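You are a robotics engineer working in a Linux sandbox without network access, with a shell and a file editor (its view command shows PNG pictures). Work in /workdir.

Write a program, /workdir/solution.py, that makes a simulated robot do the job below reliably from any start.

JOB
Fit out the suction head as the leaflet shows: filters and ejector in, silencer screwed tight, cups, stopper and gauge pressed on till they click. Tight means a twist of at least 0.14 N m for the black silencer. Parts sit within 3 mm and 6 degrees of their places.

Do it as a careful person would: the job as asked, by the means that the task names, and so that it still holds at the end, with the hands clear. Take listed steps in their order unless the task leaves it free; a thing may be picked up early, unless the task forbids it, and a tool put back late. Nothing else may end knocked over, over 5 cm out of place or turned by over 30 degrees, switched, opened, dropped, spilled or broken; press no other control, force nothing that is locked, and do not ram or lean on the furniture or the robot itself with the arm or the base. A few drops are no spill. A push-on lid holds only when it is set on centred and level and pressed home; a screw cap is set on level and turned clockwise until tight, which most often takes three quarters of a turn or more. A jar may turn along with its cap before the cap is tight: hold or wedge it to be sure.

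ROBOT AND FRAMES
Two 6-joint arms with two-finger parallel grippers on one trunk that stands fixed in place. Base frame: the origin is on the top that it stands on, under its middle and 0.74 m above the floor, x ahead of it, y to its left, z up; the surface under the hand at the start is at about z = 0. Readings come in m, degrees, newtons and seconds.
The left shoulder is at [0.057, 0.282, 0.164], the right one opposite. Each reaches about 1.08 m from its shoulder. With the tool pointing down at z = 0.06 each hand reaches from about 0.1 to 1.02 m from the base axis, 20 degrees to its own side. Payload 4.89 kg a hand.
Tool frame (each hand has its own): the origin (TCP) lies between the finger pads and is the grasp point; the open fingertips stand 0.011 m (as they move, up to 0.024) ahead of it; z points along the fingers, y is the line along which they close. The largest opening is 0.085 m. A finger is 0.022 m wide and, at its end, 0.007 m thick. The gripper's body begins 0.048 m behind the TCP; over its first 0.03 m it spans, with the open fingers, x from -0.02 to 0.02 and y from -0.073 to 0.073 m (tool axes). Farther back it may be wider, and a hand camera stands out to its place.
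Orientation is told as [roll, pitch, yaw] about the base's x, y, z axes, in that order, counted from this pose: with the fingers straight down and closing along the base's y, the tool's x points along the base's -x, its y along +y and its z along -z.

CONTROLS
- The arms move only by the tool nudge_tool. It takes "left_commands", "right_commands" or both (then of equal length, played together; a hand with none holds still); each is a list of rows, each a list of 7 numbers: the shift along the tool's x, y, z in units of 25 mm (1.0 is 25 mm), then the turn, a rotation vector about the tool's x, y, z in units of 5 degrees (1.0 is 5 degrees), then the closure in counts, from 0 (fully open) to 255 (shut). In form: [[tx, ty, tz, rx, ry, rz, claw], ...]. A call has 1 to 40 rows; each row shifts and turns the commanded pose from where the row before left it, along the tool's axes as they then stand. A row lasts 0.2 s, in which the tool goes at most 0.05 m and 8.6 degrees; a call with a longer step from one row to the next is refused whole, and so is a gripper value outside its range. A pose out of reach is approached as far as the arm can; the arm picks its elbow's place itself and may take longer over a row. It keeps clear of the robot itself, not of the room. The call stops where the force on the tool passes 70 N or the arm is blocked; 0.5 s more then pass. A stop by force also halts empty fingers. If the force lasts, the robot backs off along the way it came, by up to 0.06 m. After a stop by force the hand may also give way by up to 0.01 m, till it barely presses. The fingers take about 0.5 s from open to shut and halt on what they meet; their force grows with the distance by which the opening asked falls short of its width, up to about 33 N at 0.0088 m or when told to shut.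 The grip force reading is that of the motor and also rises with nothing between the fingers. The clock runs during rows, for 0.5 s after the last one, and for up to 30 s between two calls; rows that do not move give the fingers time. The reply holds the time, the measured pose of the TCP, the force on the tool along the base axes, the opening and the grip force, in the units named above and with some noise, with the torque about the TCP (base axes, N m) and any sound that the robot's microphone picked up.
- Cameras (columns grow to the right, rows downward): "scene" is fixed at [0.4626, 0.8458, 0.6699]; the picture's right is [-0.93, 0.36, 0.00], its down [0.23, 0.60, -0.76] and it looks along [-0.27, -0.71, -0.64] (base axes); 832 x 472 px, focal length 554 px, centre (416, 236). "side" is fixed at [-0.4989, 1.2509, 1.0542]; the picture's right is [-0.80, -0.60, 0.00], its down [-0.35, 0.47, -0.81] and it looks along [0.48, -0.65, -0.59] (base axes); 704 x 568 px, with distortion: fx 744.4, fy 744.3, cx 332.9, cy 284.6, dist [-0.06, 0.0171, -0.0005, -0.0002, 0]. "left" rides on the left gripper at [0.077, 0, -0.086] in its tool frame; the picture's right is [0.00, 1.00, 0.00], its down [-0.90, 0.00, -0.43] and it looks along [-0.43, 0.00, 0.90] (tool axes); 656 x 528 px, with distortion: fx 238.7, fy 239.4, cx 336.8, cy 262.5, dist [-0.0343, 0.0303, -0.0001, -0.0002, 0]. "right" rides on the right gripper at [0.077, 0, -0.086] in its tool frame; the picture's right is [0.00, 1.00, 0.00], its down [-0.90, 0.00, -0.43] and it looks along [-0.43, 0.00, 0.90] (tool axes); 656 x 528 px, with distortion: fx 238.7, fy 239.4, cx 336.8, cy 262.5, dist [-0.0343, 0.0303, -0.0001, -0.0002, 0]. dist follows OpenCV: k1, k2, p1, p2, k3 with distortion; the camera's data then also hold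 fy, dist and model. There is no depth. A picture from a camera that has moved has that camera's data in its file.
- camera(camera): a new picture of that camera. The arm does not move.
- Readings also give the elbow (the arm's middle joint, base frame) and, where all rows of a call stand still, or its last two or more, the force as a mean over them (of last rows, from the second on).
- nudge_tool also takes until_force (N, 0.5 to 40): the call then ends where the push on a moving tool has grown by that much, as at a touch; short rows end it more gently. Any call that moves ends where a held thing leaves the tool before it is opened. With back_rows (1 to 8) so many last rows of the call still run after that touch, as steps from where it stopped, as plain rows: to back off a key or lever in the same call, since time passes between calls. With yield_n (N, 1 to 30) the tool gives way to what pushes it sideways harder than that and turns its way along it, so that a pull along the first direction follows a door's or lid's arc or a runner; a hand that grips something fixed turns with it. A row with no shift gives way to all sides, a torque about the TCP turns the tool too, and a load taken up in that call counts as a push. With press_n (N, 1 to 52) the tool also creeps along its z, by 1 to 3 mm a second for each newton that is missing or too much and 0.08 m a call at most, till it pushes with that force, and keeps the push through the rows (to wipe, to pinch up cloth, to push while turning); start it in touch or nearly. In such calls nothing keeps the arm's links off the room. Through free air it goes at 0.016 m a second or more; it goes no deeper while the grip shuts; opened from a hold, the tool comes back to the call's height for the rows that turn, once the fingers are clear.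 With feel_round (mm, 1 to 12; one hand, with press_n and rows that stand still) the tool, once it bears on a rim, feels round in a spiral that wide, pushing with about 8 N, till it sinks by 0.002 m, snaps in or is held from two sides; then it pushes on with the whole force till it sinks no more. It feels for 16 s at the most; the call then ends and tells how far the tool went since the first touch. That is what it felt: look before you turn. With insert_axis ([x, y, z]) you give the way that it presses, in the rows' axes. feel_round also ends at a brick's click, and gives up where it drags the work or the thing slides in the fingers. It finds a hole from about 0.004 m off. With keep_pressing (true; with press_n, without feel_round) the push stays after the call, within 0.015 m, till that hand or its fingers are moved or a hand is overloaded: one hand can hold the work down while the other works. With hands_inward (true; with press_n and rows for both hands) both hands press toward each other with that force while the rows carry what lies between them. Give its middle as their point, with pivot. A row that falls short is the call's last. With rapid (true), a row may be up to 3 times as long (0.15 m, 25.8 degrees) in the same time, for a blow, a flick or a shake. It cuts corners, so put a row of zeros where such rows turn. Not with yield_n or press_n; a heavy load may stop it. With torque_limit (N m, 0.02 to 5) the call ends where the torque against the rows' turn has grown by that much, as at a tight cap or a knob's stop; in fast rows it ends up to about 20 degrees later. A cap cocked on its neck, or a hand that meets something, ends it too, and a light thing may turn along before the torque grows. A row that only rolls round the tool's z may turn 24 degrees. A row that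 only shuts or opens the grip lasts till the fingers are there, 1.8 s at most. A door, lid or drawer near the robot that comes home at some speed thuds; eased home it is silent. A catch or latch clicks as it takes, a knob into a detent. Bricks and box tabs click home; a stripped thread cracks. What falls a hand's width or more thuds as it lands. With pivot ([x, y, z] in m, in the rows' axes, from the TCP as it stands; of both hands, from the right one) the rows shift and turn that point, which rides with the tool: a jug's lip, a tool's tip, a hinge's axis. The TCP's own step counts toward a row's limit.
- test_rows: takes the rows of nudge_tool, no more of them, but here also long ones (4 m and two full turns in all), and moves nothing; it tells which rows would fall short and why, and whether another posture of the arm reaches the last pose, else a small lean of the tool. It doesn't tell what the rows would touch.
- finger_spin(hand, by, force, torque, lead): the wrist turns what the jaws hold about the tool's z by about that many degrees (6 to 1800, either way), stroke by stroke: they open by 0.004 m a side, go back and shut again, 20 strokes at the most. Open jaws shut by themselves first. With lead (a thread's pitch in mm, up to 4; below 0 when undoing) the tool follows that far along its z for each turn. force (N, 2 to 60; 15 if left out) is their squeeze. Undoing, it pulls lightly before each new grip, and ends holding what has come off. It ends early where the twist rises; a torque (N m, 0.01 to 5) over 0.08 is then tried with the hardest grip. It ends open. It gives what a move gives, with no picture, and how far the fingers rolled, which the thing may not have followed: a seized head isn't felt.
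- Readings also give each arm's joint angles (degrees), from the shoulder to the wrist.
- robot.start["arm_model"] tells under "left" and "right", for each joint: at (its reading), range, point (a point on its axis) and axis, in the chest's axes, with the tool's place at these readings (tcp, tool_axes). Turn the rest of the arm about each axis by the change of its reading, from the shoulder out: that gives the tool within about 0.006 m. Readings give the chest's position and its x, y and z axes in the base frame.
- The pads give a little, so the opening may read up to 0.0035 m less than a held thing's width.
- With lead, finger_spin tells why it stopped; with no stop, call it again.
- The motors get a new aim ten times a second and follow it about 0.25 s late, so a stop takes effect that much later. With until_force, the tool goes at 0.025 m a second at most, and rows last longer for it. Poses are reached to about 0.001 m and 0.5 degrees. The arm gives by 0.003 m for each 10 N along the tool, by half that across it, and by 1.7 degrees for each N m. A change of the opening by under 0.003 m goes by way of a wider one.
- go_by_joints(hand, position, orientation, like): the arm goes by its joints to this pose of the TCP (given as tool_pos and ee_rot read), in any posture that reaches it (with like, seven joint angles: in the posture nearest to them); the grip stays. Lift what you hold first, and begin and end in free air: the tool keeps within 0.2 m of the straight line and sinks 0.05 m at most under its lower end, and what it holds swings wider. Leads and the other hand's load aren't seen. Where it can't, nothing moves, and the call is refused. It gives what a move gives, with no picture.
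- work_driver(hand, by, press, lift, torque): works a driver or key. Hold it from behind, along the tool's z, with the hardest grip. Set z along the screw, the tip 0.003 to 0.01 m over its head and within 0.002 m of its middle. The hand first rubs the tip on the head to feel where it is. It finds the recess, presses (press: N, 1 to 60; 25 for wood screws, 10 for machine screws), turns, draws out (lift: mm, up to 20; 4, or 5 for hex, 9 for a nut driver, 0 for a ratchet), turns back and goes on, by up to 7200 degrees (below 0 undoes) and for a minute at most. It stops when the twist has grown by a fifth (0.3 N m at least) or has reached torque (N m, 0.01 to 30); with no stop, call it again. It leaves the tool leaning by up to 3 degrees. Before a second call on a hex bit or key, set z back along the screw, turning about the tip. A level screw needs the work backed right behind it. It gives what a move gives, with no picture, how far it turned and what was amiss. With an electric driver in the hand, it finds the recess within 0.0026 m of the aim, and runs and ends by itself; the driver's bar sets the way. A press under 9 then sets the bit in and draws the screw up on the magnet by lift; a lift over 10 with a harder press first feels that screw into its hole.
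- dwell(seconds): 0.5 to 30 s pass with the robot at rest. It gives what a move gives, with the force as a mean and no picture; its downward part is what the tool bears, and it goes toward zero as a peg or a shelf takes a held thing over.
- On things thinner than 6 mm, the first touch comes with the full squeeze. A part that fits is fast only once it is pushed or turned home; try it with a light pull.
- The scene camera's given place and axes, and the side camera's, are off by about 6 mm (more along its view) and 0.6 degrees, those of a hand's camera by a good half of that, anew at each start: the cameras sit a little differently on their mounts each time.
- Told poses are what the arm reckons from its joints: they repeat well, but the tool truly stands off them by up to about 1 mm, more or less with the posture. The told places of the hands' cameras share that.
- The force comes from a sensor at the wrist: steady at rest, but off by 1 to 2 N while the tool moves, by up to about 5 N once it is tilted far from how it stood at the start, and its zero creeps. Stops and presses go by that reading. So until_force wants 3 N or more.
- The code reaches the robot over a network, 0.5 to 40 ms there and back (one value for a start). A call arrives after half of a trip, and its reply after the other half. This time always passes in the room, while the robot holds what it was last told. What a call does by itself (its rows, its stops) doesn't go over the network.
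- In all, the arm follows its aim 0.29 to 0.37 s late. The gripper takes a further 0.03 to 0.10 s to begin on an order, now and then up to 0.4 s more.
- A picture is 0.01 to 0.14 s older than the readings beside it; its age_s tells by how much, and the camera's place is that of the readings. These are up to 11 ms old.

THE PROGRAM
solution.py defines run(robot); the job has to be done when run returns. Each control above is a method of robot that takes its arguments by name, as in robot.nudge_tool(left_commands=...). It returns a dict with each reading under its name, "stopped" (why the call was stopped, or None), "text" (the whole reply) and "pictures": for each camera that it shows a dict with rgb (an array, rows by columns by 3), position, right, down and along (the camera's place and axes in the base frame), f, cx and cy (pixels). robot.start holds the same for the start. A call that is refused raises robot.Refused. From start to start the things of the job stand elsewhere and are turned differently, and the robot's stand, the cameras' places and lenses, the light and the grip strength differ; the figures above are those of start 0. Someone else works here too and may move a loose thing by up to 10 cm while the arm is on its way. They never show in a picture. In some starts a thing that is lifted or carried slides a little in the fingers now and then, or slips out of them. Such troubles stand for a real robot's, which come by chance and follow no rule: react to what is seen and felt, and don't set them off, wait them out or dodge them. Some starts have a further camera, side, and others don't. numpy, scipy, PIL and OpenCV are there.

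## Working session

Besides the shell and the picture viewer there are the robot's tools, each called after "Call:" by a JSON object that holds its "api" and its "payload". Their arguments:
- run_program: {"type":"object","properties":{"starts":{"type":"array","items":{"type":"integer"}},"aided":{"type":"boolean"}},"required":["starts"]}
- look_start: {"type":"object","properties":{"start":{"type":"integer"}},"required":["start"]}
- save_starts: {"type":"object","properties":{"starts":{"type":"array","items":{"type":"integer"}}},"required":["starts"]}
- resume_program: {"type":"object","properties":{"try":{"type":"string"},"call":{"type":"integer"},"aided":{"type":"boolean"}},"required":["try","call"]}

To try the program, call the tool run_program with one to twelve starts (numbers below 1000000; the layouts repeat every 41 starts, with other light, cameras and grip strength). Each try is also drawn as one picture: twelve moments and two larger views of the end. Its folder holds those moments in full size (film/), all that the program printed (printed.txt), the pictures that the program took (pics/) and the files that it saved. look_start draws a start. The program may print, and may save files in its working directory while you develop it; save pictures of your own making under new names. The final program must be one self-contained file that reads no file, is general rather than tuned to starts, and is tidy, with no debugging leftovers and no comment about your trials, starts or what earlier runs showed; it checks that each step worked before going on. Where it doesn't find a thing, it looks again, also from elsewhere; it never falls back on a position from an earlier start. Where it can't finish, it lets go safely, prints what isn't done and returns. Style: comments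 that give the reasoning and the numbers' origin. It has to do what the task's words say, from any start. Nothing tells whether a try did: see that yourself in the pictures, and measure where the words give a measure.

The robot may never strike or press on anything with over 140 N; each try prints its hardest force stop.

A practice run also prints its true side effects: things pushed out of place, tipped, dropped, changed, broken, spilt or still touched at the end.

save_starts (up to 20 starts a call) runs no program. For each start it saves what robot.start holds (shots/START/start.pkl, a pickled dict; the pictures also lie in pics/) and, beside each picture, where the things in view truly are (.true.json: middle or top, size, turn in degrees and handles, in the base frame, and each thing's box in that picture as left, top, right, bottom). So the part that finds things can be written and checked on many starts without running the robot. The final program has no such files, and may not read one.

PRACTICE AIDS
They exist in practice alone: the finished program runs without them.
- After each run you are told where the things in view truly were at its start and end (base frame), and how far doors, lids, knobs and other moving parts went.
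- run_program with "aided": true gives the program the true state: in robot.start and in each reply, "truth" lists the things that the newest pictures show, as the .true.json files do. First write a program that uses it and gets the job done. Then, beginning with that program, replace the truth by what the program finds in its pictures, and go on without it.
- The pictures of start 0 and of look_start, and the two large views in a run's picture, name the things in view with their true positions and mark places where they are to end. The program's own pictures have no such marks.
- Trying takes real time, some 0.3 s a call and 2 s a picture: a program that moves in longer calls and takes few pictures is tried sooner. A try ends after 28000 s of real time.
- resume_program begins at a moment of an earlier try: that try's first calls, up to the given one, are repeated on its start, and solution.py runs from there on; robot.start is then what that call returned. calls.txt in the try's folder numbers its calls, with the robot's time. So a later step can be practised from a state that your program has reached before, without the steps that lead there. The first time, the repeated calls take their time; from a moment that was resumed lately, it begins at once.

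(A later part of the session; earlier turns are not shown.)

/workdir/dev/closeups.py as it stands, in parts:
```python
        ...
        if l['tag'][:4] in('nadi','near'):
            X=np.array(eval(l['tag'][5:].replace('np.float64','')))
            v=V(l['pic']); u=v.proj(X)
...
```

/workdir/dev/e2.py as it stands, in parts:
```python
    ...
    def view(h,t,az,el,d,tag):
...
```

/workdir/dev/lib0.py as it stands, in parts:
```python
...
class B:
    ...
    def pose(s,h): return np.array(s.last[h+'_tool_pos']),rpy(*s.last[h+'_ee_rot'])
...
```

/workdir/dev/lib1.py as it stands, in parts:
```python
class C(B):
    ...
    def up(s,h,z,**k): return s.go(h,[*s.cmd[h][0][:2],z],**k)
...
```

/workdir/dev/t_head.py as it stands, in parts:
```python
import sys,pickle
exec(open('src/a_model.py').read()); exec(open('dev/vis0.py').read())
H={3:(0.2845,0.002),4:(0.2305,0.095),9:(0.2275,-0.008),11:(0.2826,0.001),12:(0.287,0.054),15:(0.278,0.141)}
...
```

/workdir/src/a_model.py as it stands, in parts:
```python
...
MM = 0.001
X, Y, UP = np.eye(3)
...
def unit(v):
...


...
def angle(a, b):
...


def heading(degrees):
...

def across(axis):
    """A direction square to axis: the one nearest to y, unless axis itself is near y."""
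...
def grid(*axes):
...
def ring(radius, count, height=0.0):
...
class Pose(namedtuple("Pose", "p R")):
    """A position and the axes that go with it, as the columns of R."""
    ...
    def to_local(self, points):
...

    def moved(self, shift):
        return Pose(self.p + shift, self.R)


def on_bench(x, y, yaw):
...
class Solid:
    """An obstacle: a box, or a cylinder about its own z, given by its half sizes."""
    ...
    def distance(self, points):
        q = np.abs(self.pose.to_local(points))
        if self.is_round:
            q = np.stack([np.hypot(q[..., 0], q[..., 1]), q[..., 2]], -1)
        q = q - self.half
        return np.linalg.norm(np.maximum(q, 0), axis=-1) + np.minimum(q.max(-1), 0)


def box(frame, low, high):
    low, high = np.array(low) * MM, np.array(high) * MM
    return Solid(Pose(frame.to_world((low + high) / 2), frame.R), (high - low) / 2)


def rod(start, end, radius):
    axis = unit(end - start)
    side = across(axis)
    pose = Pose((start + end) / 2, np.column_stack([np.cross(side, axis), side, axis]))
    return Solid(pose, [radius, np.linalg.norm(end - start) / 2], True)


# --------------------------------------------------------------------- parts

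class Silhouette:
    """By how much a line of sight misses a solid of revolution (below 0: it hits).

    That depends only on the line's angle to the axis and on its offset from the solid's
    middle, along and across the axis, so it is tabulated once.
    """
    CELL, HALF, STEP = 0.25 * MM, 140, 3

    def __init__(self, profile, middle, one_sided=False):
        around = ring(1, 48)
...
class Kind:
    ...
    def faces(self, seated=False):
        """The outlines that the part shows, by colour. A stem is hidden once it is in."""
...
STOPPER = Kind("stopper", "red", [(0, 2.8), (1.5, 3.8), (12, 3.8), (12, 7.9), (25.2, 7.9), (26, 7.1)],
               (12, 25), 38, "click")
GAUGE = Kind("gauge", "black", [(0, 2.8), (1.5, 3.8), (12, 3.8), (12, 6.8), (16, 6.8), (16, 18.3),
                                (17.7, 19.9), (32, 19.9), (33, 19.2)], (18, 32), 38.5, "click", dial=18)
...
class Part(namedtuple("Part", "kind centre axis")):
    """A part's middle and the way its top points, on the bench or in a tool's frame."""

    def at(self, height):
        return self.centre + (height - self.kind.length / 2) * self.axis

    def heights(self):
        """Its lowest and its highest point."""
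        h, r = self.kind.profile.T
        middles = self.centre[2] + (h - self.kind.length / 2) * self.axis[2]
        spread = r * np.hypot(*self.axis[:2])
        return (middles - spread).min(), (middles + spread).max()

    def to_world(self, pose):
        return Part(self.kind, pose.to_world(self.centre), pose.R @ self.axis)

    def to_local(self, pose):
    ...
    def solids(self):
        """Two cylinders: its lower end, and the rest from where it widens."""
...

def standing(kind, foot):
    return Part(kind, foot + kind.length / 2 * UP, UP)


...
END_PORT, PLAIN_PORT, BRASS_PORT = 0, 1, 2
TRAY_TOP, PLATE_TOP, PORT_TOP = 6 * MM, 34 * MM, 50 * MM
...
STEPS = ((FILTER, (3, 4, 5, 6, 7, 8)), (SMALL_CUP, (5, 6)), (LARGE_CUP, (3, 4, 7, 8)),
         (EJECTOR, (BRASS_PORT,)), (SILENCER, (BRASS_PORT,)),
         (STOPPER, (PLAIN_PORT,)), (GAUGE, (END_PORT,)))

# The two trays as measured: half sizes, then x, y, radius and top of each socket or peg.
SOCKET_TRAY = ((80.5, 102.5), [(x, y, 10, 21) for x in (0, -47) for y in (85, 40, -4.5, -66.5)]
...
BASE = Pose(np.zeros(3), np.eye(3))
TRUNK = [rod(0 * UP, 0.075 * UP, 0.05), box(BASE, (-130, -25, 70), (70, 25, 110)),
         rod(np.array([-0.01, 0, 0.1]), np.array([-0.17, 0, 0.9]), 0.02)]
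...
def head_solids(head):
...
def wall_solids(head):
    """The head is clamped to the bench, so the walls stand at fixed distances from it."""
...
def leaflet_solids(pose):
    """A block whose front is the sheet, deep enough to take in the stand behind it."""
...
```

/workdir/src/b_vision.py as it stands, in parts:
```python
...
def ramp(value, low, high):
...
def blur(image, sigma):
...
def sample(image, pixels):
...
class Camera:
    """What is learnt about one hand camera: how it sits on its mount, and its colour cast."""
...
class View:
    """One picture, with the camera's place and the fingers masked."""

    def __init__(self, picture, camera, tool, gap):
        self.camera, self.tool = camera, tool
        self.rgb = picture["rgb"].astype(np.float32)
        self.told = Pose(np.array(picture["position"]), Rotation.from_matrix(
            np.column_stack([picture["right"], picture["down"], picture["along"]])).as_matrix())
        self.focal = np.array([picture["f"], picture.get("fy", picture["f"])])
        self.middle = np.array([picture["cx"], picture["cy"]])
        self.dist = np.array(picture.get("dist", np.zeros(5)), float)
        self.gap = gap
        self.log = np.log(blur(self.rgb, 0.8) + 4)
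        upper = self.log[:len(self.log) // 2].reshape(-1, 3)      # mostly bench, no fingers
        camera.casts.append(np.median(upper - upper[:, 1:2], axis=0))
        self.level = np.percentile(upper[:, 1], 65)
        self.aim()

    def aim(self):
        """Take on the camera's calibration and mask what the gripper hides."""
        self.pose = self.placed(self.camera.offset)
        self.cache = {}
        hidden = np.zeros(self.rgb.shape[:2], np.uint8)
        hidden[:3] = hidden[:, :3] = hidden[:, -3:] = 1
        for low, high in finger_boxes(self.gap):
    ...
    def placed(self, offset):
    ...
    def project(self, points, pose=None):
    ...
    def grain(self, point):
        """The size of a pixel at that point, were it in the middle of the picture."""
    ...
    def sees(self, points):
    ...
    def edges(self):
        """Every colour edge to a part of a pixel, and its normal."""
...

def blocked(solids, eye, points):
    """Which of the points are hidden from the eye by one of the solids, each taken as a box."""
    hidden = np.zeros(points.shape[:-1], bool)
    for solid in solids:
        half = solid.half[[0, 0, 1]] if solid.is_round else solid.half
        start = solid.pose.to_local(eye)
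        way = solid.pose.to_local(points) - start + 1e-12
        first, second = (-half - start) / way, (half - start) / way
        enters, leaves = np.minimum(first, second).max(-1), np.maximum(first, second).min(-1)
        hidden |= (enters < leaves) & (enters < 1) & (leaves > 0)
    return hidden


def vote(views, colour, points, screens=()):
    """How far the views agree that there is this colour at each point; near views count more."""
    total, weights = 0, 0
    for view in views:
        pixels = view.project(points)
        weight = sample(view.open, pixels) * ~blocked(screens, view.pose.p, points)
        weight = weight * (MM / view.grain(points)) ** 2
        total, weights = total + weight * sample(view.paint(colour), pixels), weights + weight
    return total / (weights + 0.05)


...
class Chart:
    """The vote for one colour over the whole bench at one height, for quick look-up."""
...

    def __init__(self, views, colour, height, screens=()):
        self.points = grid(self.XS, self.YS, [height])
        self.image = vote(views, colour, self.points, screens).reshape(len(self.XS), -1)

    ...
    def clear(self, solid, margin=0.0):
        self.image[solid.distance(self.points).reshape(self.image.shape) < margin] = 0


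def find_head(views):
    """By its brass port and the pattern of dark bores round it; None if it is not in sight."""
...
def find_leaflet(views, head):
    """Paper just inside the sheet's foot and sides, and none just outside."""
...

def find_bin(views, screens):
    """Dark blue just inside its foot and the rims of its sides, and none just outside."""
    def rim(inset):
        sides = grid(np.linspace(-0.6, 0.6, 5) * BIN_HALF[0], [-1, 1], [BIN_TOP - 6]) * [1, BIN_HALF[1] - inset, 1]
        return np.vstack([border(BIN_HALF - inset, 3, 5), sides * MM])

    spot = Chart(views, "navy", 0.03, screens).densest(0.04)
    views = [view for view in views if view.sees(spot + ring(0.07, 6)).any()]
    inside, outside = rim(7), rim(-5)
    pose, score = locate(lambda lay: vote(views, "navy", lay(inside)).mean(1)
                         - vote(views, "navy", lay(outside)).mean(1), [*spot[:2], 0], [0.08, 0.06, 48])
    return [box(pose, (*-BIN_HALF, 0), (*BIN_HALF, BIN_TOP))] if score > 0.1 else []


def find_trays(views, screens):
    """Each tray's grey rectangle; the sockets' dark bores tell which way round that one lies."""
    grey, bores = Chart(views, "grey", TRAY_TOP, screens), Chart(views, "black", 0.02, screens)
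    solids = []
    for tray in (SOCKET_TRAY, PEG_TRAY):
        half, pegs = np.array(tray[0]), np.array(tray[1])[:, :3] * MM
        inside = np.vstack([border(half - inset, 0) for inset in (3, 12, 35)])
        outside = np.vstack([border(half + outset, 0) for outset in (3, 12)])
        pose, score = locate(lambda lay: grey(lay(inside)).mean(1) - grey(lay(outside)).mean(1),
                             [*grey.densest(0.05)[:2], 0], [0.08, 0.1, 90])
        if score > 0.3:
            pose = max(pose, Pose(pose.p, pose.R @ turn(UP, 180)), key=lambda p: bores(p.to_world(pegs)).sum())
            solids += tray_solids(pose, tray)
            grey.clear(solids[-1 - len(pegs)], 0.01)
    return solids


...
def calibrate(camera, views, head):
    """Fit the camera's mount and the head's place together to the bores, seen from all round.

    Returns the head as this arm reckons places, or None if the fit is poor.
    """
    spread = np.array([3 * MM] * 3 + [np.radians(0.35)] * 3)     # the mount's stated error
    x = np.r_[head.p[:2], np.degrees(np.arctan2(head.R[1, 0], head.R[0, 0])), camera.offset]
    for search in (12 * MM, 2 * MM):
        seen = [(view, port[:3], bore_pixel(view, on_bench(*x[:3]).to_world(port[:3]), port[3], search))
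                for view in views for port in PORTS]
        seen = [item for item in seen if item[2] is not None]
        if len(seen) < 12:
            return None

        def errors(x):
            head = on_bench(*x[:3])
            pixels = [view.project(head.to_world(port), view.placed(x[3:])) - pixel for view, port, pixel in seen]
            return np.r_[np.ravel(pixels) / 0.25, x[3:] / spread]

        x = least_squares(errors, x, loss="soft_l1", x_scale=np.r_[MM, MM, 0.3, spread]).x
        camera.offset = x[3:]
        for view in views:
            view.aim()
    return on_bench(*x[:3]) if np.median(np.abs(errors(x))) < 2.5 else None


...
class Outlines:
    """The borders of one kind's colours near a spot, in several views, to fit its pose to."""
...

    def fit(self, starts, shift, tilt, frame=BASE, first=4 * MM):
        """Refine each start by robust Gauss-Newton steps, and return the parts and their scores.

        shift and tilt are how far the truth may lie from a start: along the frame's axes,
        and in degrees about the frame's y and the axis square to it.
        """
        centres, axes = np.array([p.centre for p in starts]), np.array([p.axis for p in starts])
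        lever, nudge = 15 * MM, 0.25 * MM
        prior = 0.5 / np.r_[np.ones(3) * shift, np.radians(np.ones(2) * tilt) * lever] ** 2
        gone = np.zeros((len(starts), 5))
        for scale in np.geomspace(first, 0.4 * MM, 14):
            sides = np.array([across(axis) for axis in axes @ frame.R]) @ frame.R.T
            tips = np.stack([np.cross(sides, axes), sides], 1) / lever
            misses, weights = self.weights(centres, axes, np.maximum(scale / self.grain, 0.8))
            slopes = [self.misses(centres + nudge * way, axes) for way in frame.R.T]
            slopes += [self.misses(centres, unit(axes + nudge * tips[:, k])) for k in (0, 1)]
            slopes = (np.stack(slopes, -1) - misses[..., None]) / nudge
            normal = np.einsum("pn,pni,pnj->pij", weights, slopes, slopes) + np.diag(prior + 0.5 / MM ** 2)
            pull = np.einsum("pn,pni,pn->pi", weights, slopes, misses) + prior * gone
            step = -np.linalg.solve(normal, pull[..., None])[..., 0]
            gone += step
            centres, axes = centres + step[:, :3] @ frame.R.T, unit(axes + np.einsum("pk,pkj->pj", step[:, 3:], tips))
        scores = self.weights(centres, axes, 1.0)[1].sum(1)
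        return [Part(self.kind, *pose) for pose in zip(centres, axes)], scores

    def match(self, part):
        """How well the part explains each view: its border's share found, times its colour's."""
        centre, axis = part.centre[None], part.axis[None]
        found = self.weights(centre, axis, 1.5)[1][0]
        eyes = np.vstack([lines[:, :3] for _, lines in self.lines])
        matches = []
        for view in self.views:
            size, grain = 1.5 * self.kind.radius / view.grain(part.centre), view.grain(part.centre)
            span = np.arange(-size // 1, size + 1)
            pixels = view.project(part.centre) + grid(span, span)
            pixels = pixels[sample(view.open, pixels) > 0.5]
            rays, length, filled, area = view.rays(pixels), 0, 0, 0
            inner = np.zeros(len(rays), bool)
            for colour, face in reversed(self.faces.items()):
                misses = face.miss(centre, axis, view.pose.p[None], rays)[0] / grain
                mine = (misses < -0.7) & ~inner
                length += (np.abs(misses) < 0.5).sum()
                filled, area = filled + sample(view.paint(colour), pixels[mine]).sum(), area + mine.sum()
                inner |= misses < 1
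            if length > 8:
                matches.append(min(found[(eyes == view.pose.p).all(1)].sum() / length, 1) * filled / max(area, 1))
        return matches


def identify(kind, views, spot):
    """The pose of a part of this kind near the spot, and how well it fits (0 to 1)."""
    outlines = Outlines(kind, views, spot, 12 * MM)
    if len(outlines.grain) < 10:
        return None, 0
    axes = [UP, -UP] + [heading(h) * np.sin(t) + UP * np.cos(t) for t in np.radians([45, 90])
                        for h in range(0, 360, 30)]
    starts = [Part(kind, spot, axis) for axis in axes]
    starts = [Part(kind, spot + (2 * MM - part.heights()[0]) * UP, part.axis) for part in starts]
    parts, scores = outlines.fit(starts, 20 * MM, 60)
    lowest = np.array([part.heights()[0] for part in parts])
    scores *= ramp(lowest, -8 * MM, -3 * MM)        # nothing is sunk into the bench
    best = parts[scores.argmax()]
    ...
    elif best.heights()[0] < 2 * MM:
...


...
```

View /workdir/pics/a.png

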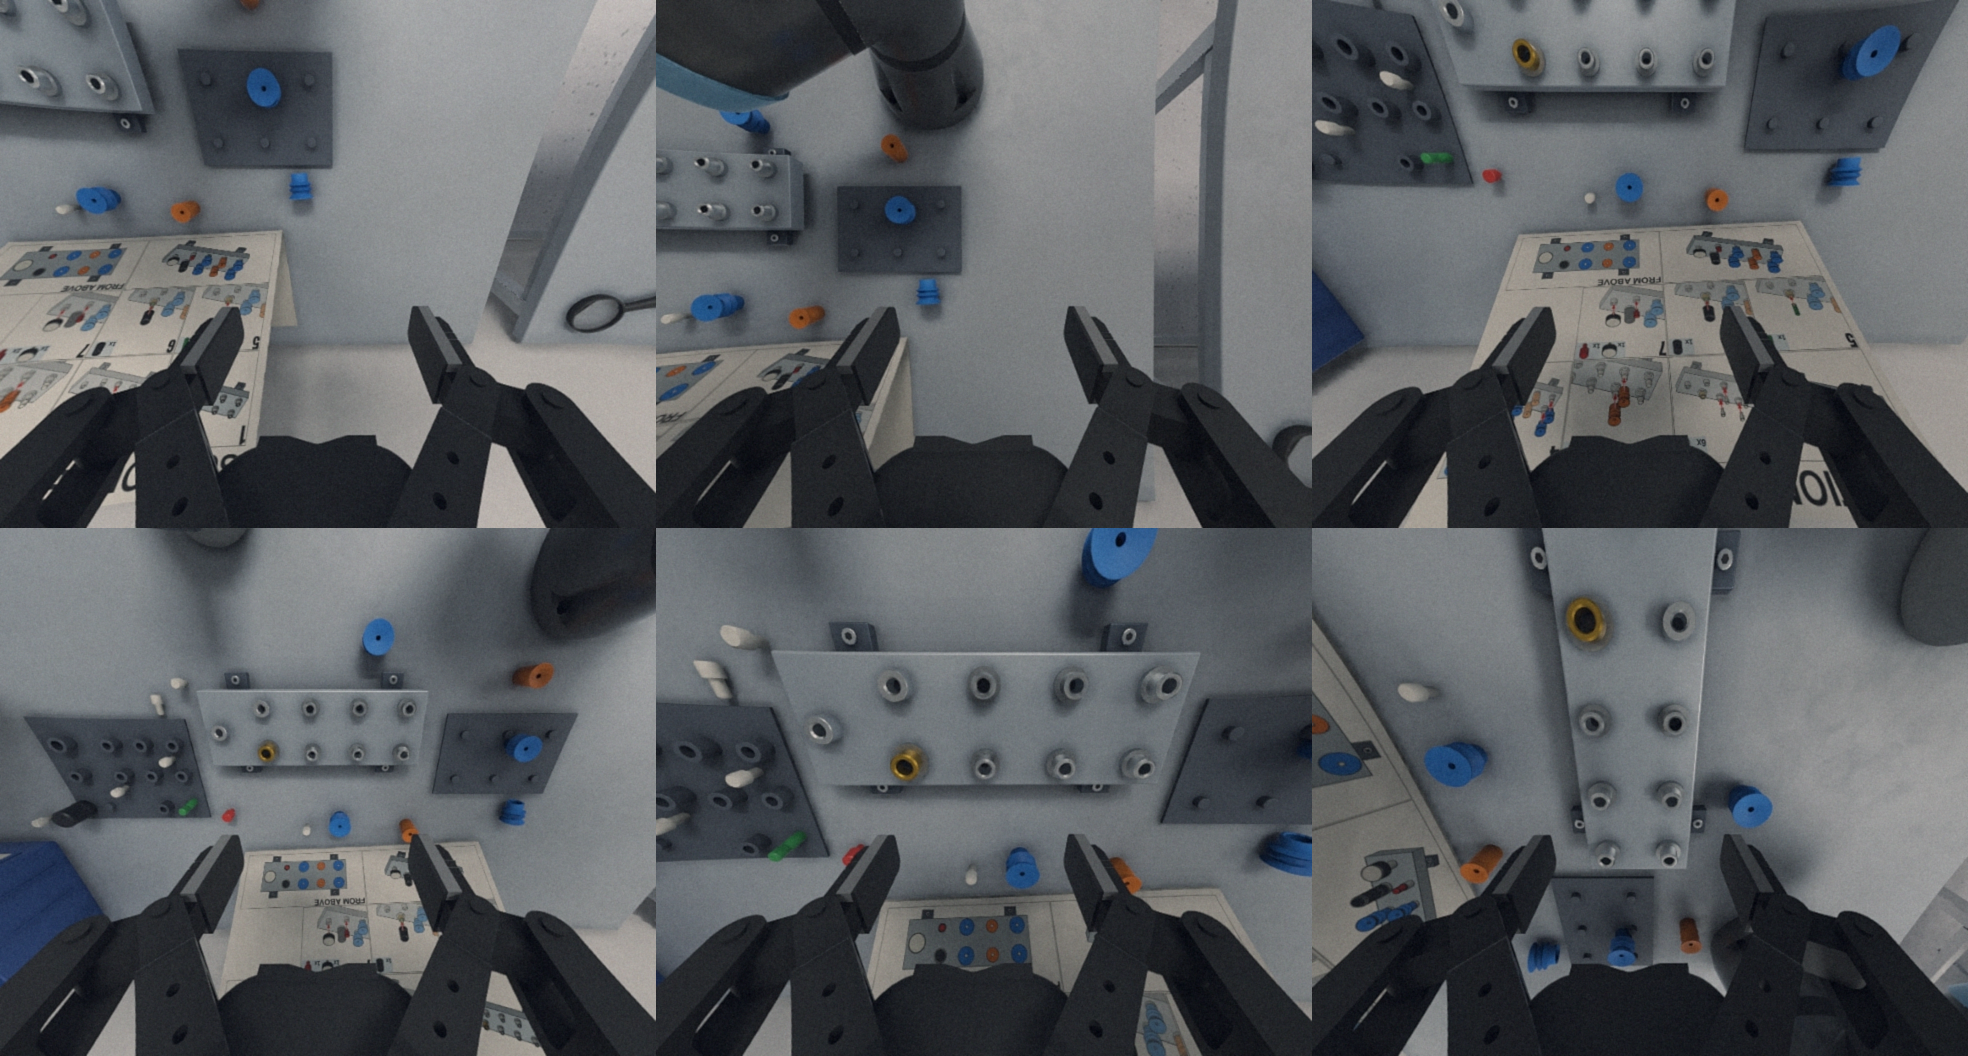

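```bash
cd /workdir; export OMP_NUM_THREADS=1; python - <<'E'
import re
a=open('src/a_model.py').read()
a=a.replace('''        return np.linalg.norm(np.maximum(q, 0), axis=-1) + np.minimum(q.max(-1), 0)
''','''        return np.linalg.norm(np.maximum(q, 0), axis=-1) + np.minimum(q.max(-1), 0)

    def meets(self, eye, rays, margin):
        """Which of the lines of sight pass through it, or within the margin."""
        half = (self.half[[0, 0, 1]] if self.is_round else self.half) + margin
        start, way = self.pose.to_local(eye), rays @ self.pose.R + 1e-12
        first, second = (-half - start) / way, (half - start) / way
        enters, leaves = np.minimum(first, second).max(1), np.maximum(first, second).min(1)
        hit = (enters < leaves) & (leaves > 0)
        if self.is_round:
            nearest = np.clip(-way[:, :2] @ start[:2] / (way[:, :2] ** 2).sum(1), enters, leaves)
            hit &= np.linalg.norm(start[:2] + nearest[:, None] * way[:, :2], axis=1) < half[0]
        return hit


def clearance(solids, points, limit):
    """Each point's distance from the bench and the nearest solid, counted up to the limit."""
    flat = points.reshape(-1, 3)
    middle = (flat.min(0) + flat.max(0)) / 2
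    span = np.linalg.norm(flat.max(0) - middle) + limit
    least = np.minimum(points[..., 2], limit)
    for solid in solids:
        if np.linalg.norm(solid.pose.p - middle) < span + solid.radius and solid.distance(middle) < span:
            least = np.minimum(least, solid.distance(points))
    return least
''')
a=a.replace('''    def to_world(self, pose):
        return Part(self.kind''','''    def rims(self):
        """Points on its edges."""
        side = across(self.axis)
        around = ring(1, 12) @ [side, np.cross(self.axis, side), self.axis]
        return np.vstack([self.at(h) + r * around for h, r in self.kind.profile])

    def to_world(self, pose):
        return Part(self.kind''')
a=a.replace('''    def heights(self):
        """Its lowest and its highest point."""
        h, r = self.kind.profile.T
        middles = self.centre[2] + (h - self.kind.length / 2) * self.axis[2]
        spread = r * np.hypot(*self.axis[:2])
        return (middles - spread).min(), (middles + spread).max()

''','''    def moved(self, shift):
        return Part(self.kind, self.centre + shift, self.axis)

''')
a=a.replace('''def standing(kind, foot):
    return Part(kind, foot + kind.length / 2 * UP, UP)
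''','''def resting(kind, place, axis=UP):
    """The part with its middle over that place and its lowest point at that height."""
    part = Part(kind, place, axis)
    return part.moved((place[2] - part.rims()[:, 2].min()) * UP)
''')
open('src/a_model.py','w').write(a)

b=open('src/b_vision.py').read()
b=b.replace('''        self.aim()

    def aim(self):
        """Take on the camera's calibration and mask what the gripper hides."""
        self.pose = self.placed(self.camera.offset)
        self.cache = {}
        hidden = np.zeros(self.rgb.shape[:2], np.uint8)
        hidden[:3]''','''        self.aim([])

    def aim(self, screens):
        """Take on the camera's calibration, and mask the gripper and these solids."""
        self.pose = self.placed(self.camera.offset)
        self.cache = {}
        rows, columns = self.rgb.shape[:2]
        rays = self.rays(grid(np.arange(1.5, rows, 4), np.arange(1.5, columns, 4))[:, ::-1])
        hidden = rays[:, 2] > -0.3          # too flat to show the bench
        for solid in screens + self.arms:
            hidden |= solid.meets(self.pose.p, rays, 4 * MM)
        hidden = cv2.resize(hidden.reshape(len(range(2, rows, 4)), -1).astype(np.uint8), (columns, rows))
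        hidden[:3]''')
b=b.replace('''    def __init__(self, picture, camera, tool, gap):
        self.camera, self.tool = camera, tool
''','''    def __init__(self, picture, camera, tool, gap, arms):
        self.camera, self.tool, self.gap, self.arms = camera, tool, gap, arms
''').replace('''        self.gap = gap
        self.log''','''        self.log''')
i=b.index('def blocked('); j=b.index('def vote(')
b=b[:i]+b[j:]
b=b.replace('def vote(views, colour, points, screens=()):','def vote(views, colour, points):')
b=b.replace('''        weight = sample(view.open, pixels) * ~blocked(screens, view.pose.p, points)
        weight = weight * (MM / view.grain(points)) ** 2
''','''        weight = sample(view.open, pixels) * (MM / view.grain(points)) ** 2
''')
b=b.replace('height, screens=()):','height):').replace('self.points, screens)','self.points)')
b=b.replace('def find_bin(views, screens):','def find_bin(views):').replace('"navy", 0.03, screens)','"navy", 0.03)')
b=b.replace('def find_trays(views, screens):','def find_trays(views, head):').replace('TRAY_TOP, screens), Chart(views, "black", 0.02, screens)','TRAY_TOP), Chart(views, "black", 0.02)\n    grey.clear(head_solids(head)[0], 2 * MM)')
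b=b.replace("            view.aim()\n    return on_bench","            view.aim([])\n    return on_bench")
i=b.index('    def fit(self, starts')
j=b.index('    def match(self')
b=b[:i]+'''    def fit(self, starts, shift, tilt, scales, frame=BASE):
        """Refine each start by robust Gauss-Newton steps, and return the parts and their scores.

        shift and tilt are how far the truth may lie from a start: along the frame's axes,
        and in degrees about the frame's y and the axis square to it. There is a step for each
        of the scales, which tell in mm how far off a border may lie and still count.
        """
        centres, axes = np.array([p.centre for p in starts]), np.array([p.axis for p in starts])
        lever, nudge = 15 * MM, 0.25 * MM
        prior = 0.5 / np.r_[np.ones(3) * shift, np.radians(np.ones(2) * tilt) * lever] ** 2
        gone = np.zeros((len(starts), 5))
        for scale in scales:
            sides = np.array([across(axis) for axis in axes @ frame.R]) @ frame.R.T
            tips = np.stack([np.cross(sides, axes), sides], 1) / lever
            misses, weights = self.weights(centres, axes, np.maximum(scale * MM / self.grain, 0.8))
            slopes = [self.misses(centres + nudge * way, axes) for way in frame.R.T]
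            slopes += [self.misses(centres, unit(axes + nudge * tips[:, k])) for k in (0, 1)]
            slopes = (np.stack(slopes, -1) - misses[..., None]) / nudge
            weighted = np.swapaxes(slopes * weights[..., None], 1, 2)
            normal = weighted @ slopes + np.diag(prior + 0.5 / MM ** 2)
            step = -np.linalg.solve(normal, weighted @ misses[..., None] + (prior * gone)[..., None])[..., 0]
            gone += step
            centres = centres + step[:, :3] @ frame.R.T
            axes = unit(axes + step[:, 3:4] * tips[:, 0] + step[:, 4:] * tips[:, 1])
        scores = self.weights(centres, axes, np.maximum(scale * MM / self.grain, 1))[1].sum(1)
        return [Part(self.kind, *pose) for pose in zip(centres, axes)], scores

'''+b[j:]
i=b.index('def identify(')
b=b[:i]+'''COARSE, FINE = np.geomspace(4, 1, 7), np.geomspace(1.5, 0.4, 8)


def identify(kind, views, spot, supports, sure=1.0):
    """The pose of a part of this kind near the spot, and how well it fits (0 to 1).

    Most parts stand, so that is tried first, and taken at once if it fits better than sure.
    """
    outlines = Outlines(kind, views, spot, 10 * MM)
    if len(outlines.grain) < 10:
        return None, 0

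    def rated(part):
        matches = sorted(outlines.match(part))[-2:]
        return part, (np.mean(matches) if len(matches) == 2 else 0)

    def borne(parts):
        """Nothing floats or is sunk into what bears it, beyond the cameras' error."""
        gaps = np.array([clearance(supports, part.rims(), 0.01).min() for part in parts])
        return 1 - 0.5 * ramp(np.abs(gaps), 2.5 * MM, 6 * MM)

    levels = [z for z in (0, TRAY_TOP, PLATE_TOP)
              if z == 0 or any(solid.distance(np.r_[spot[:2], z - MM]) < kind.radius for solid in supports)]
    starts = [resting(kind, np.r_[spot[:2], z]) for z in levels]
    standing, scores = outlines.fit(starts, np.array([20, 20, 0.3]) * MM, 0.01, np.r_[COARSE, FINE])
    scores *= borne(standing)
    best, bar = rated(standing[scores.argmax()]._replace(axis=UP)), scores.max()
    if best[1] > sure:
        return best

    axes = [UP, -UP] + [heading(h) * np.sin(t) + UP * np.cos(t) for t in np.radians([45, 90])
                        for h in range(0, 360, 30)]
    level = levels[-1] if spot[2] > PLATE_TOP else 0
    parts, scores = outlines.fit([resting(kind, np.r_[spot[:2], level], axis) for axis in axes], 20 * MM, 60, COARSE)
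    parts = [parts[i] for i in np.argsort(-scores * borne(parts))[:4]]
    # The two ends of a part look much alike, so each pose is also tried end for end.
    parts, scores = outlines.fit(parts + [part._replace(axis=-part.axis) for part in parts], 20 * MM, 60, FINE)
    scores *= borne(parts)
    # With three more freedoms to take up errors, another pose has to fit clearly better.
    other = parts[scores.argmax()]
    return rated(other) if scores.max() > 1.2 * bar and angle(other.axis, UP) > 7 else best


def find_parts(views, kinds, supports, low, high, known, sure):
    """The parts of these kinds between two corners of the bench, each with how well it fits."""
    xs, ys = np.arange(low[0], high[0], 2 * MM), np.arange(low[1], high[1], 2 * MM)
    found = []

    def taken(point, parts):
        return any(solid.distance(point) < 2 * MM for part in parts for solid in part.solids())

    for colour in ("blue", "orange", "green", "red", "black", "white"):
        alike = [kind for kind in kinds if colour in kind.faces()]
        if not alike:
            continue
        # A part's middle shows in its colour from all sides, and so does only that point.
        width = min(kind.width for kind in alike)
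        points = grid(np.array([7, 14, 22, 30, 42, 54]) * MM, xs, ys)[:, [1, 2, 0]].reshape(6, len(xs), -1, 3)
        scores = np.array([blur(vote(views, colour, layer), width / 8 / MM) for layer in points])
        peaks = (scores == maximum_filter(scores, (11, 7, 7))) & (scores > 0.25)
        tries = 3 + sum(COUNTS[kind] for kind in alike)
        for spot in points[peaks][np.argsort(-scores[peaks])]:
            near = sorted((view for view in views if view.sees(spot[None])[0] > 0.5),
                          key=lambda view: view.grain(spot))[:4]
            if tries and len(near) > 1 and not taken(spot, known + [part for part, fit in found if fit > 0.4]):
                found += [identify(kind, near, spot, supports, sure) for kind in alike]
                tries -= 1
    parts = []
    for part, fit in sorted(found, key=lambda pair: -pair[1]):
        if fit > 0.1 and not taken(part.centre, known + [other for other, _ in parts]):
            parts.append((part, fit))
    return parts
'''
open('src/b_vision.py','w').write(b)
a=open('src/a_model.py').read()
a=a.replace('''         (STOPPER, (PLAIN_PORT,)), (GAUGE, (END_PORT,)))
''','''         (STOPPER, (PLAIN_PORT,)), (GAUGE, (END_PORT,)))
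COUNTS = {kind: len(ports) for kind, ports in STEPS}
''')
open('src/a_model.py','w').write(a)
E
cat > src/c_arm.py <<'E'


# ---------------------------------------------------------------------- arms

DOWN = np.diag([-1.0, 1, -1])       # the tool's axes when its three angles read 0
JOINT_RANGE = np.array([(-170, -95, 2, -66, -170, -175), (170, 112, 164, 273, 170, 175)])
FOOT = np.array([0.06, -0.42, 0.164])       # where the right arm's first two axes meet
UPPER, FORE, ASIDE, WRIST, HAND = 0.425, 0.392, 0.134, 0.1, 0.242       # from its arm_model


class Chain:
    """An arm's kinematics, elbow up. The left arm is the right one's mirror image."""

    def __init__(self, side):
        self.mirror = np.array([1, -side, 1])

    def forward(self, joints):
        """The tool's pose, and the links as (start, end, radius)."""
        q = np.radians(joints)
        out, aside = heading(joints[0]), heading(joints[0] + 90)

        def lean(by):
            return np.sin(by) * out + np.cos(by) * UP

        elbow = FOOT + UPPER * lean(q[1])
        knuckle = elbow + FORE * lean(q[1] + q[2])
        ahead = lean(q[1] + q[2] - q[3] + np.pi / 2)
        wrist = knuckle + ASIDE * aside + WRIST * ahead
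        z = np.cos(q[4]) * aside - np.sin(q[4]) * lean(q[1] + q[2] - q[3])
        x = -ahead * np.cos(q[5]) - np.cross(z, ahead) * np.sin(q[5])
        # The upper arm stands 0.138 m aside; the joints' housings overhang by about their radius.
        links = [(FOOT - 0.07 * UP, FOOT + 0.065 * UP, 0.062), (FOOT, FOOT + 0.205 * aside, 0.062),
                 (FOOT + 0.138 * aside, elbow + 0.138 * aside, 0.056), (elbow, elbow + 0.205 * aside, 0.062),
                 (elbow, knuckle, 0.046), (knuckle - 0.05 * aside, knuckle + ASIDE * aside, 0.042),
                 (wrist - (WRIST + 0.055) * ahead, wrist, 0.042), (wrist - 0.055 * z, wrist + (HAND - 0.1) * z, 0.042)]
        axes = np.column_stack([x, np.cross(z, x), z]) * np.outer(self.mirror, self.mirror)
        return (Pose((wrist + HAND * z) * self.mirror, axes),
                [(start * self.mirror, end * self.mirror, radius) for start, end, radius in links])

    def inverse(self, pose):
        """The joint angles for a pose, or None where it is out of reach."""
        x, _, z = (pose.R * np.outer(self.mirror, self.mirror)).T
        wrist = pose.p * self.mirror - HAND * z - FOOT
        if np.hypot(*wrist[:2]) < 1.5 * ASIDE:
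            return None
        first = np.degrees(np.arctan2(wrist[1], wrist[0]) - np.arcsin(ASIDE / np.hypot(*wrist[:2])))
        out, aside = heading(first), heading(first + 90)
        ahead = unit(np.cross(z, aside))
        far, high = (wrist - WRIST * ahead) @ out, (wrist - WRIST * ahead)[2]
        bend = np.arccos(np.clip((far ** 2 + high ** 2 - UPPER ** 2 - FORE ** 2) / (2 * UPPER * FORE), -1, 1))
        second = np.arctan2(far, high) - np.arctan2(FORE * np.sin(bend), UPPER + FORE * np.cos(bend))
        joints = np.r_[first, np.degrees([second, bend, second + bend - np.arctan2(-ahead[2], ahead @ out),
                                          np.arccos(z @ aside), np.arctan2(-x @ np.cross(z, ahead), -x @ ahead)])]
        # Keep off the stops, and off the postures where two axes line up and the arm whirls.
        inside = (joints > JOINT_RANGE[0] + 3).all() and (joints < JOINT_RANGE[1] - 3).all()
        return joints if inside and joints[2] > 15 and 20 < joints[4] < 160 else None
E
cat > dev/t_static.py <<'E'
import sys,pickle,time
exec(open('src/a_model.py').read()+open('src/b_vision.py').read()+open('src/c_arm.py').read())
CH={'left':Chain(1),'right':Chain(-1)}
def load(s):
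    L=pickle.load(open(f'runs/007_start{s}/log.pkl','rb')); cams={'left':Camera(),'right':Camera()}
    for l in L:
        h=l['cam']; tool=Pose(np.array(l['last'][h+'_tool_pos']),Rotation.from_euler('xyz',l['last'][h+'_ee_rot'],degrees=True).as_matrix()@DOWN)
        arms=[rod(*k) for n in CH for k in CH[n].forward(np.array(l['last'][n+'_joint angles'][:2]+l['last'][n+'_joint angles'][3:]))[1][:4 if n==h else 8]]
        l['v']=View(l['pic'],cams[h],tool,l['last'][h+'_finger_gap'],arms+TRUNK)
    return L,cams
def draw(im,v,solids,col):
    for s in solids:
        half=s.half[[0,0,1]] if s.is_round else s.half
        if s.is_round: lines=[s.pose.to_world(ring(half[0],17,half[2]))]
        else:
            C=grid([-1,1],[-1,1],[-1,1]); lines=[s.pose.to_world((a+(b-a)*np.linspace(0,1,30)[:,None])*half) for a in C for b in C if (a!=b).sum()==1 and (b>=a).all()]
        for P in lines:
            P=P[P[:,2]>-0.003]
            if len(P)>1: cv2.polylines(im,[np.clip(v.project(P)*16,-30000,30000).astype(np.int32)],False,col,1,cv2.LINE_AA,4)
def pack(S): return [(x.pose.p,x.pose.R,x.half,x.is_round) for x in S]
def unpack(S): return [Solid(Pose(a,b),c,d) for a,b,c,d in S]
if __name__=='__main__':
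  rows=[]
  for s in (3,4,9,11,12,15):
    L,cams=load(s); sv=[l['v'] for l in L if l['tag']=='survey']; t=time.time()
    head=find_head(sv)
    for h in cams:
        hd=calibrate(cams[h],[l['v'] for l in L if l['tag']=='calib' and l['cam']==h],head)
    scr=wall_solids(hd)
    for v in sv: v.aim(scr)
    lf,sc=find_leaflet(sv,hd); scr+=leaflet_solids(lf)
    for v in sv: v.aim(scr)
    bs=find_bin(sv); bn=bs[0].pose; scr+=bs
    for v in sv: v.aim(scr)
    tr=find_trays(sv,hd); print(s,np.round(hd.p*1000,1),np.round((lf.p-hd.p)*1000),round(sc,2),np.round((bn.p-hd.p)*1000),len(tr),round(time.time()-t,1))
    pickle.dump(dict(off={h:cams[h].offset for h in cams},head=tuple(hd),screens=pack(scr),sup=pack(tr+head_solids(hd))),open(f'/tmp/static{s}.pkl','wb'))
    ims=[]
    for i in (1,3,5):
        im=(L[i]['pic']['rgb']*(0.55+0.45*L[i]['v'].open[...,None])).astype(np.uint8)[:400,:,::-1].copy(); draw(im,L[i]['v'],leaflet_solids(lf)+bs+tr+head_solids(hd),(0,255,255)); ims.append(im)
    rows.append(np.hstack(ims))
  cv2.imwrite('pics/a.png',np.vstack(rows[:3])); cv2.imwrite('pics/b.png',np.vstack(rows[3:]))
E
python dev/t_static.py
```

```text
3 [284.3  -4.2   0. ] [210. -26.   0.] 0.72 [ 308. -524.   64.] 18 5.8
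4 [235.9  96.4   0. ] [212.  72.   0.] 0.61 [ 309. -529.   64.] 18 5.8
9 [236.6  -2.4   0. ] [229.  34.   0.] 0.7 [ 313. -521.   64.] 18 5.4
11 [284.5  -2.9   0. ] [229.  60.   0.] 0.74 [ 307. -525.   64.] 18 5.2
12 [284.9  48.    0. ] [235.  25.   0.] 0.73 [ 308. -528.   64.] 18 5.5
15 [283.9 146.    0. ] [218.   2.   0.] 0.64 [ 307. -533.   64.] 18 5.7
```

View /workdir/pics/a.png

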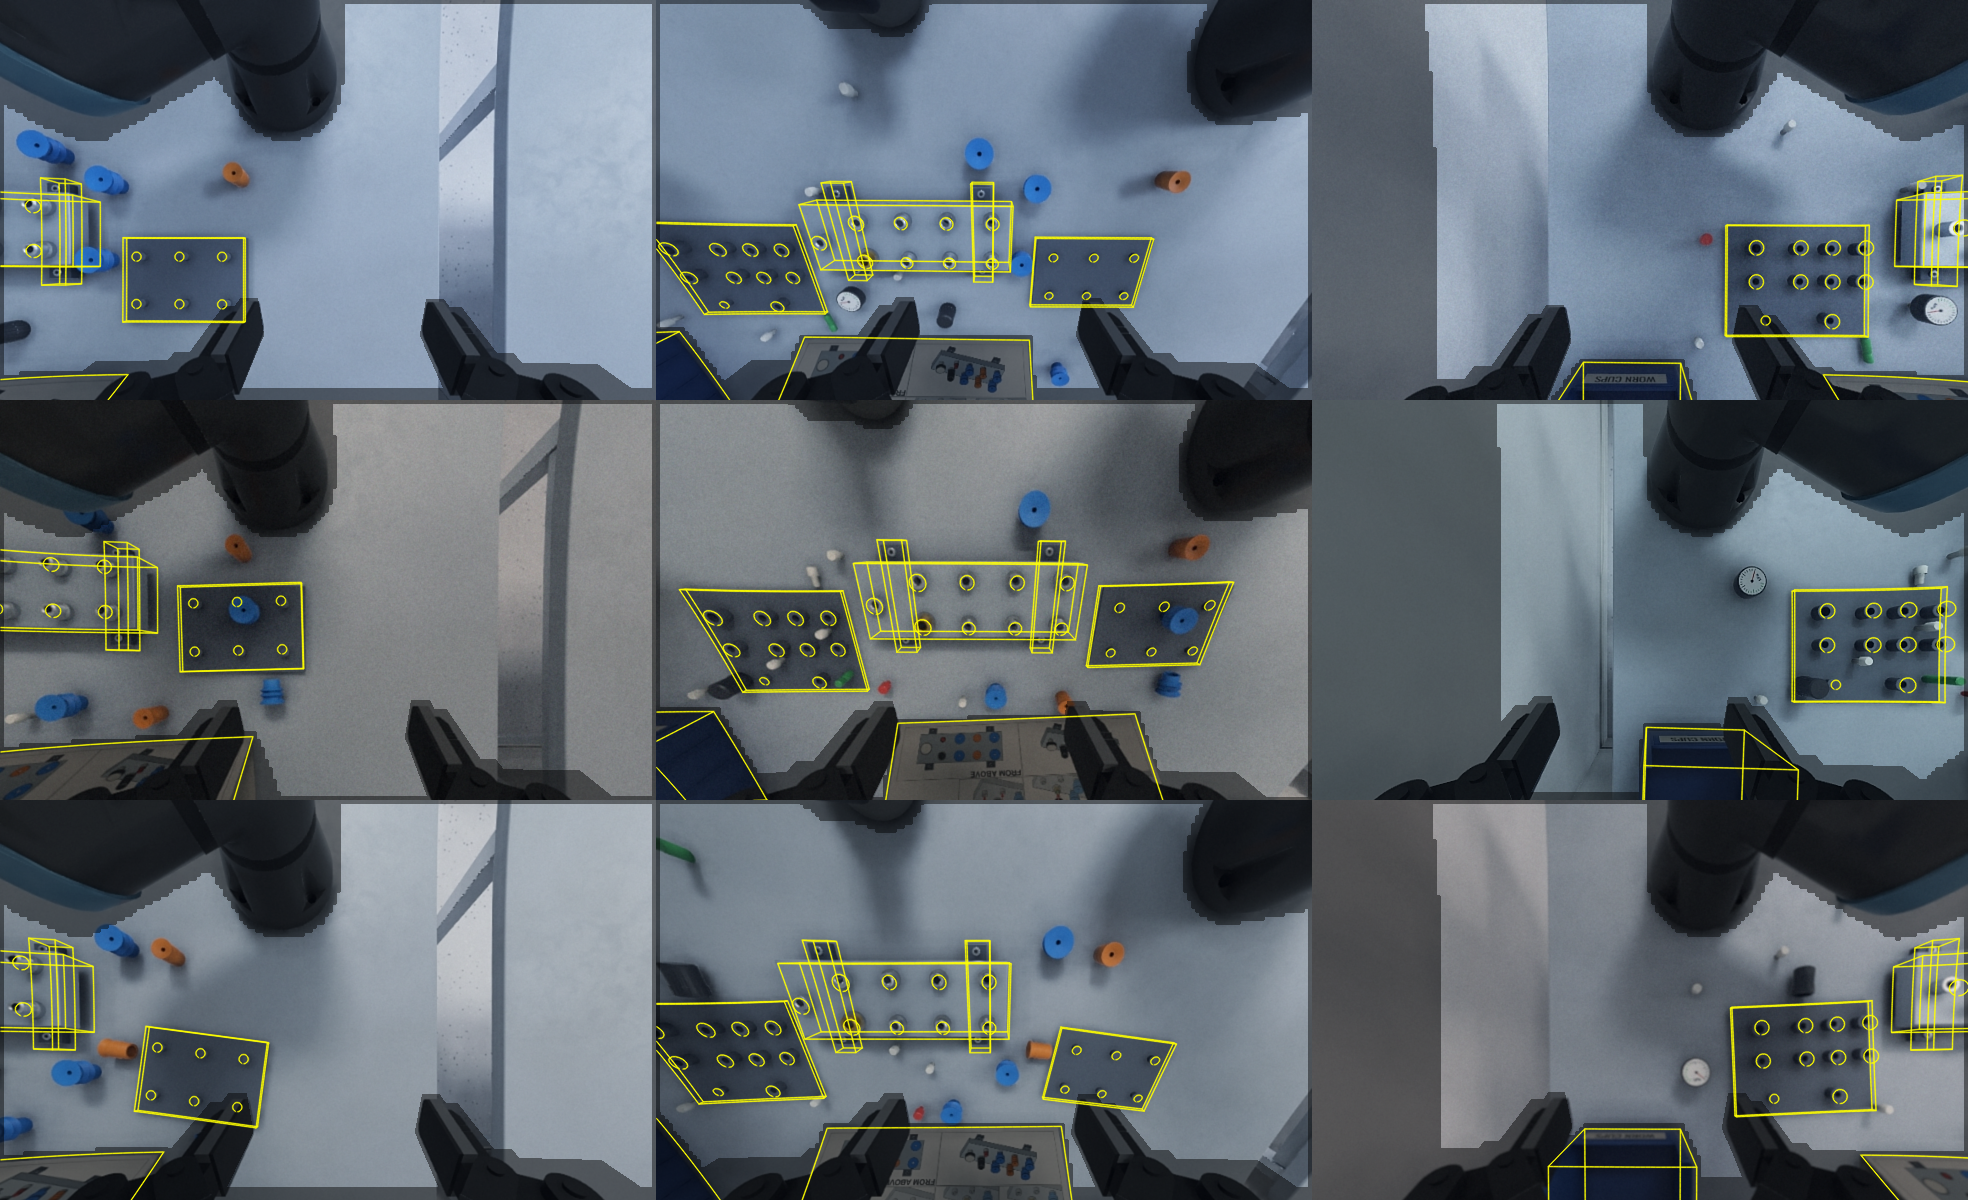

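```bash
cd /workdir; export OMP_NUM_THREADS=1; cat > dev/t_parts.py <<'E'
import sys; args=sys.argv[1:]
exec(open('dev/t_static.py').read().split("if __name__")[0])
NAME={'white filter':FILTER,'small suction cup':SMALL_CUP,'large suction cup':LARGE_CUP,'green ejector cartridge':EJECTOR,'black silencer':SILENCER,'red stopper':STOPPER,'vacuum gauge':GAUGE}
def report(parts,T,tol=3.5,fmin=0.3):
    out=[]; used=set(); good=[]
    for t in T:
        c=[(np.linalg.norm(p.centre-t['centre']),i) for i,(p,f) in enumerate(parts) if p is not None and p.kind is NAME[t['name']]]
        if not c or min(c)[0]>0.02: out.append(f"MISSED {NAME[t['name']].name} {t['centre']} T{t['tilt']}"); continue
        i=min(c)[1]; used.add(i); p,f=parts[i]; e=(p.centre-t['centre'])*1000
        if np.linalg.norm(e)>tol or f<fmin or abs(angle(p.axis,UP)-t['tilt'])>7: out.append(f"{p.kind.name[:5]} {e[0]:.1f},{e[1]:.1f},{e[2]:.1f} f{f:.2f} T{angle(p.axis,UP):.0f}/{t['tilt']}")
        else: good.append([*e,f])
    out+=[f"FALSE {p.kind.name[:5]} {np.round(p.centre*1000).astype(int)} f{f:.2f}" for i,(p,f) in enumerate(parts) if i not in used and p is not None and f>0.2]
    g=np.array(good).reshape(-1,4)
    return (f"{len(g)} ok mean {np.round(g.mean(0),1)} minf {g[:,3].min():.2f}; " if len(g) else '')+'; '.join(out)
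if __name__=='__main__':
  for s in (3,4,9,11,12,15):
    L,cams=load(s); D=pickle.load(open(f'/tmp/static{s}.pkl','rb')); scr=unpack(D['screens']); sup=unpack(D['sup']); hy=D['head'][0][1]
    for h in cams: cams[h].offset=D['off'][h]
    for l in L: l['v'].aim(scr)
    T=list({(t['name'],tuple(t['centre'])):t for l in L for t in l['truth'] if t['name'] in NAME}.values())
    t0=time.time()
    if 'survey' in args:
        parts=find_parts([l['v'] for l in L if l['tag'] in('survey','calib')],KINDS,sup,(0.03,hy-0.64),(0.66,hy+0.64),[],0.5)
        print(s,round(time.time()-t0,1),report(parts,T,5,0.25))
    if 'near' in args:
        P=[];TT=[]
        for i,l in enumerate(L):
            if l['tag'][:4]=='nadi':
                X0=np.array(eval(l['tag'][5:].replace('np.float64',''))); t=[t for t in T if np.allclose(t['centre'],X0)][0]
                P.append(identify(NAME[t['name']],[l['v'],L[i+1]['v']],X0+[0.003,-0.002,0],sup)); TT.append(t)
        print(s,round(time.time()-t0,1),report(P,TT,2.5,0.4))
E
python dev/t_parts.py near > /tmp/n.txt & python dev/t_parts.py survey; wait; cat /tmp/n.txt
```

```text
3 23.3 12 ok mean [-1.  -1.7 -0.9  0.7] minf 0.38; MISSED filter [0.223, -0.13, 0.012] T0; MISSED filter [0.109, -0.053, 0.012] T0; filte -3.0,-4.9,1.9 f0.36 T164/0; large -4.1,-3.9,-0.7 f0.82 T0/0; FALSE eject [ 444 -171   15] f0.67; FALSE eject [ 434 -163   25] f0.61; FALSE silen [ 351 -244   24] f0.21; FALSE silen [ 309 -357   25] f0.20
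4 23.8 15 ok mean [-0.6 -0.7 -1.   0.7] minf 0.32; filte 0.9,0.3,-2.2 f0.65 T13/0; FALSE gauge [257 350  23] f0.44; FALSE gauge [ 271 -104   19] f0.38; FALSE eject [344 -90  24] f0.32; FALSE silen [241 418  35] f0.30; FALSE silen [ 268 -145   20] f0.23
9 19.8 12 ok mean [-0.6 -0.8 -0.6  0.6] minf 0.35; filte 1.1,-4.8,3.6 f0.29 T170/0; filte 1.0,-0.4,-5.7 f0.69 T0/0; small 2.2,4.9,-6.5 f0.72 T92/86; MISSED silencer [0.216, -0.274, 0.014] T90; FALSE gauge [ 219 -280   17] f0.64; FALSE silen [ 334 -338   25] f0.42; FALSE filte [260 644  15] f0.23
11 21.9 15 ok mean [-1.4  0.1 -0.6  0.7] minf 0.37; filte 1.6,1.5,2.5 f0.63 T160/0; FALSE gauge [336 242   7] f0.42; FALSE silen [ 304 -242   20] f0.22; FALSE silen [333 233  18] f0.20
12 21.1 12 ok mean [-2.   0.9 -0.7  0.7] minf 0.34; filte 4.1,-0.1,-2.6 f0.68 T35/0; filte -1.2,-0.7,-5.2 f0.73 T0/0; filte 1.4,2.6,-2.9 f0.68 T12/0; MISSED gauge [0.277, -0.114, 0.013] T47; FALSE filte [264 -99  32] f0.32; FALSE silen [ 290 -111   38] f0.31
15 19.4 12 ok mean [-2.3 -1.3 -1.2  0.7] minf 0.39; filte 0.0,-2.6,1.8 f0.65 T157/20; MISSED filter [0.102, -0.206, 0.012] T0; MISSED filter [0.515, -0.263, 0.012] T0; filte -3.7,2.5,2.3 f0.64 T110/105
3 3.5 4 ok mean [-0.3 -0.2 -1.3  0.8] minf 0.57; filte 0.2,-0.5,-2.4 f0.84 T8/0
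4 2.6 7 ok mean [ 0.3  0.1 -1.1  0.8] minf 0.60; filte 1.0,-0.1,-2.3 f0.95 T9/0; filte 0.6,0.2,-2.6 f0.80 T90/90; filte 3.1,0.9,-2.7 f0.74 T8/0
9 1.8 6 ok mean [ 0.4  0.5 -1.2  0.7] minf 0.45; filte -0.6,1.0,3.8 f0.68 T176/0; filte 3.0,2.0,-1.9 f0.80 T10/0
11 2.1 5 ok mean [-0.9  0.6 -1.1  0.7] minf 0.48; filte -0.2,0.6,-2.3 f0.67 T88/80; filte -0.2,1.1,2.8 f0.49 T174/0
12 1.9 4 ok mean [-0.7  1.6 -0.6  0.7] minf 0.51; filte 0.5,1.5,-1.8 f0.74 T10/0; large -1.2,1.5,-2.0 f0.84 T0/0; small -1.0,1.4,-1.8 f0.78 T0/0; filte 1.6,2.3,-2.6 f0.77 T11/0
15 1.7 4 ok mean [-1.2 -0.3 -1.5  0.7] minf 0.52; filte 0.1,-0.1,-2.7 f0.91 T15/20; filte -1.2,-0.5,-2.5 f0.73 T106/105; silen -1.2,-0.2,-2.5 f0.63 T14/14; eject -0.3,-0.1,-2.2 f0.88 T179/0
```

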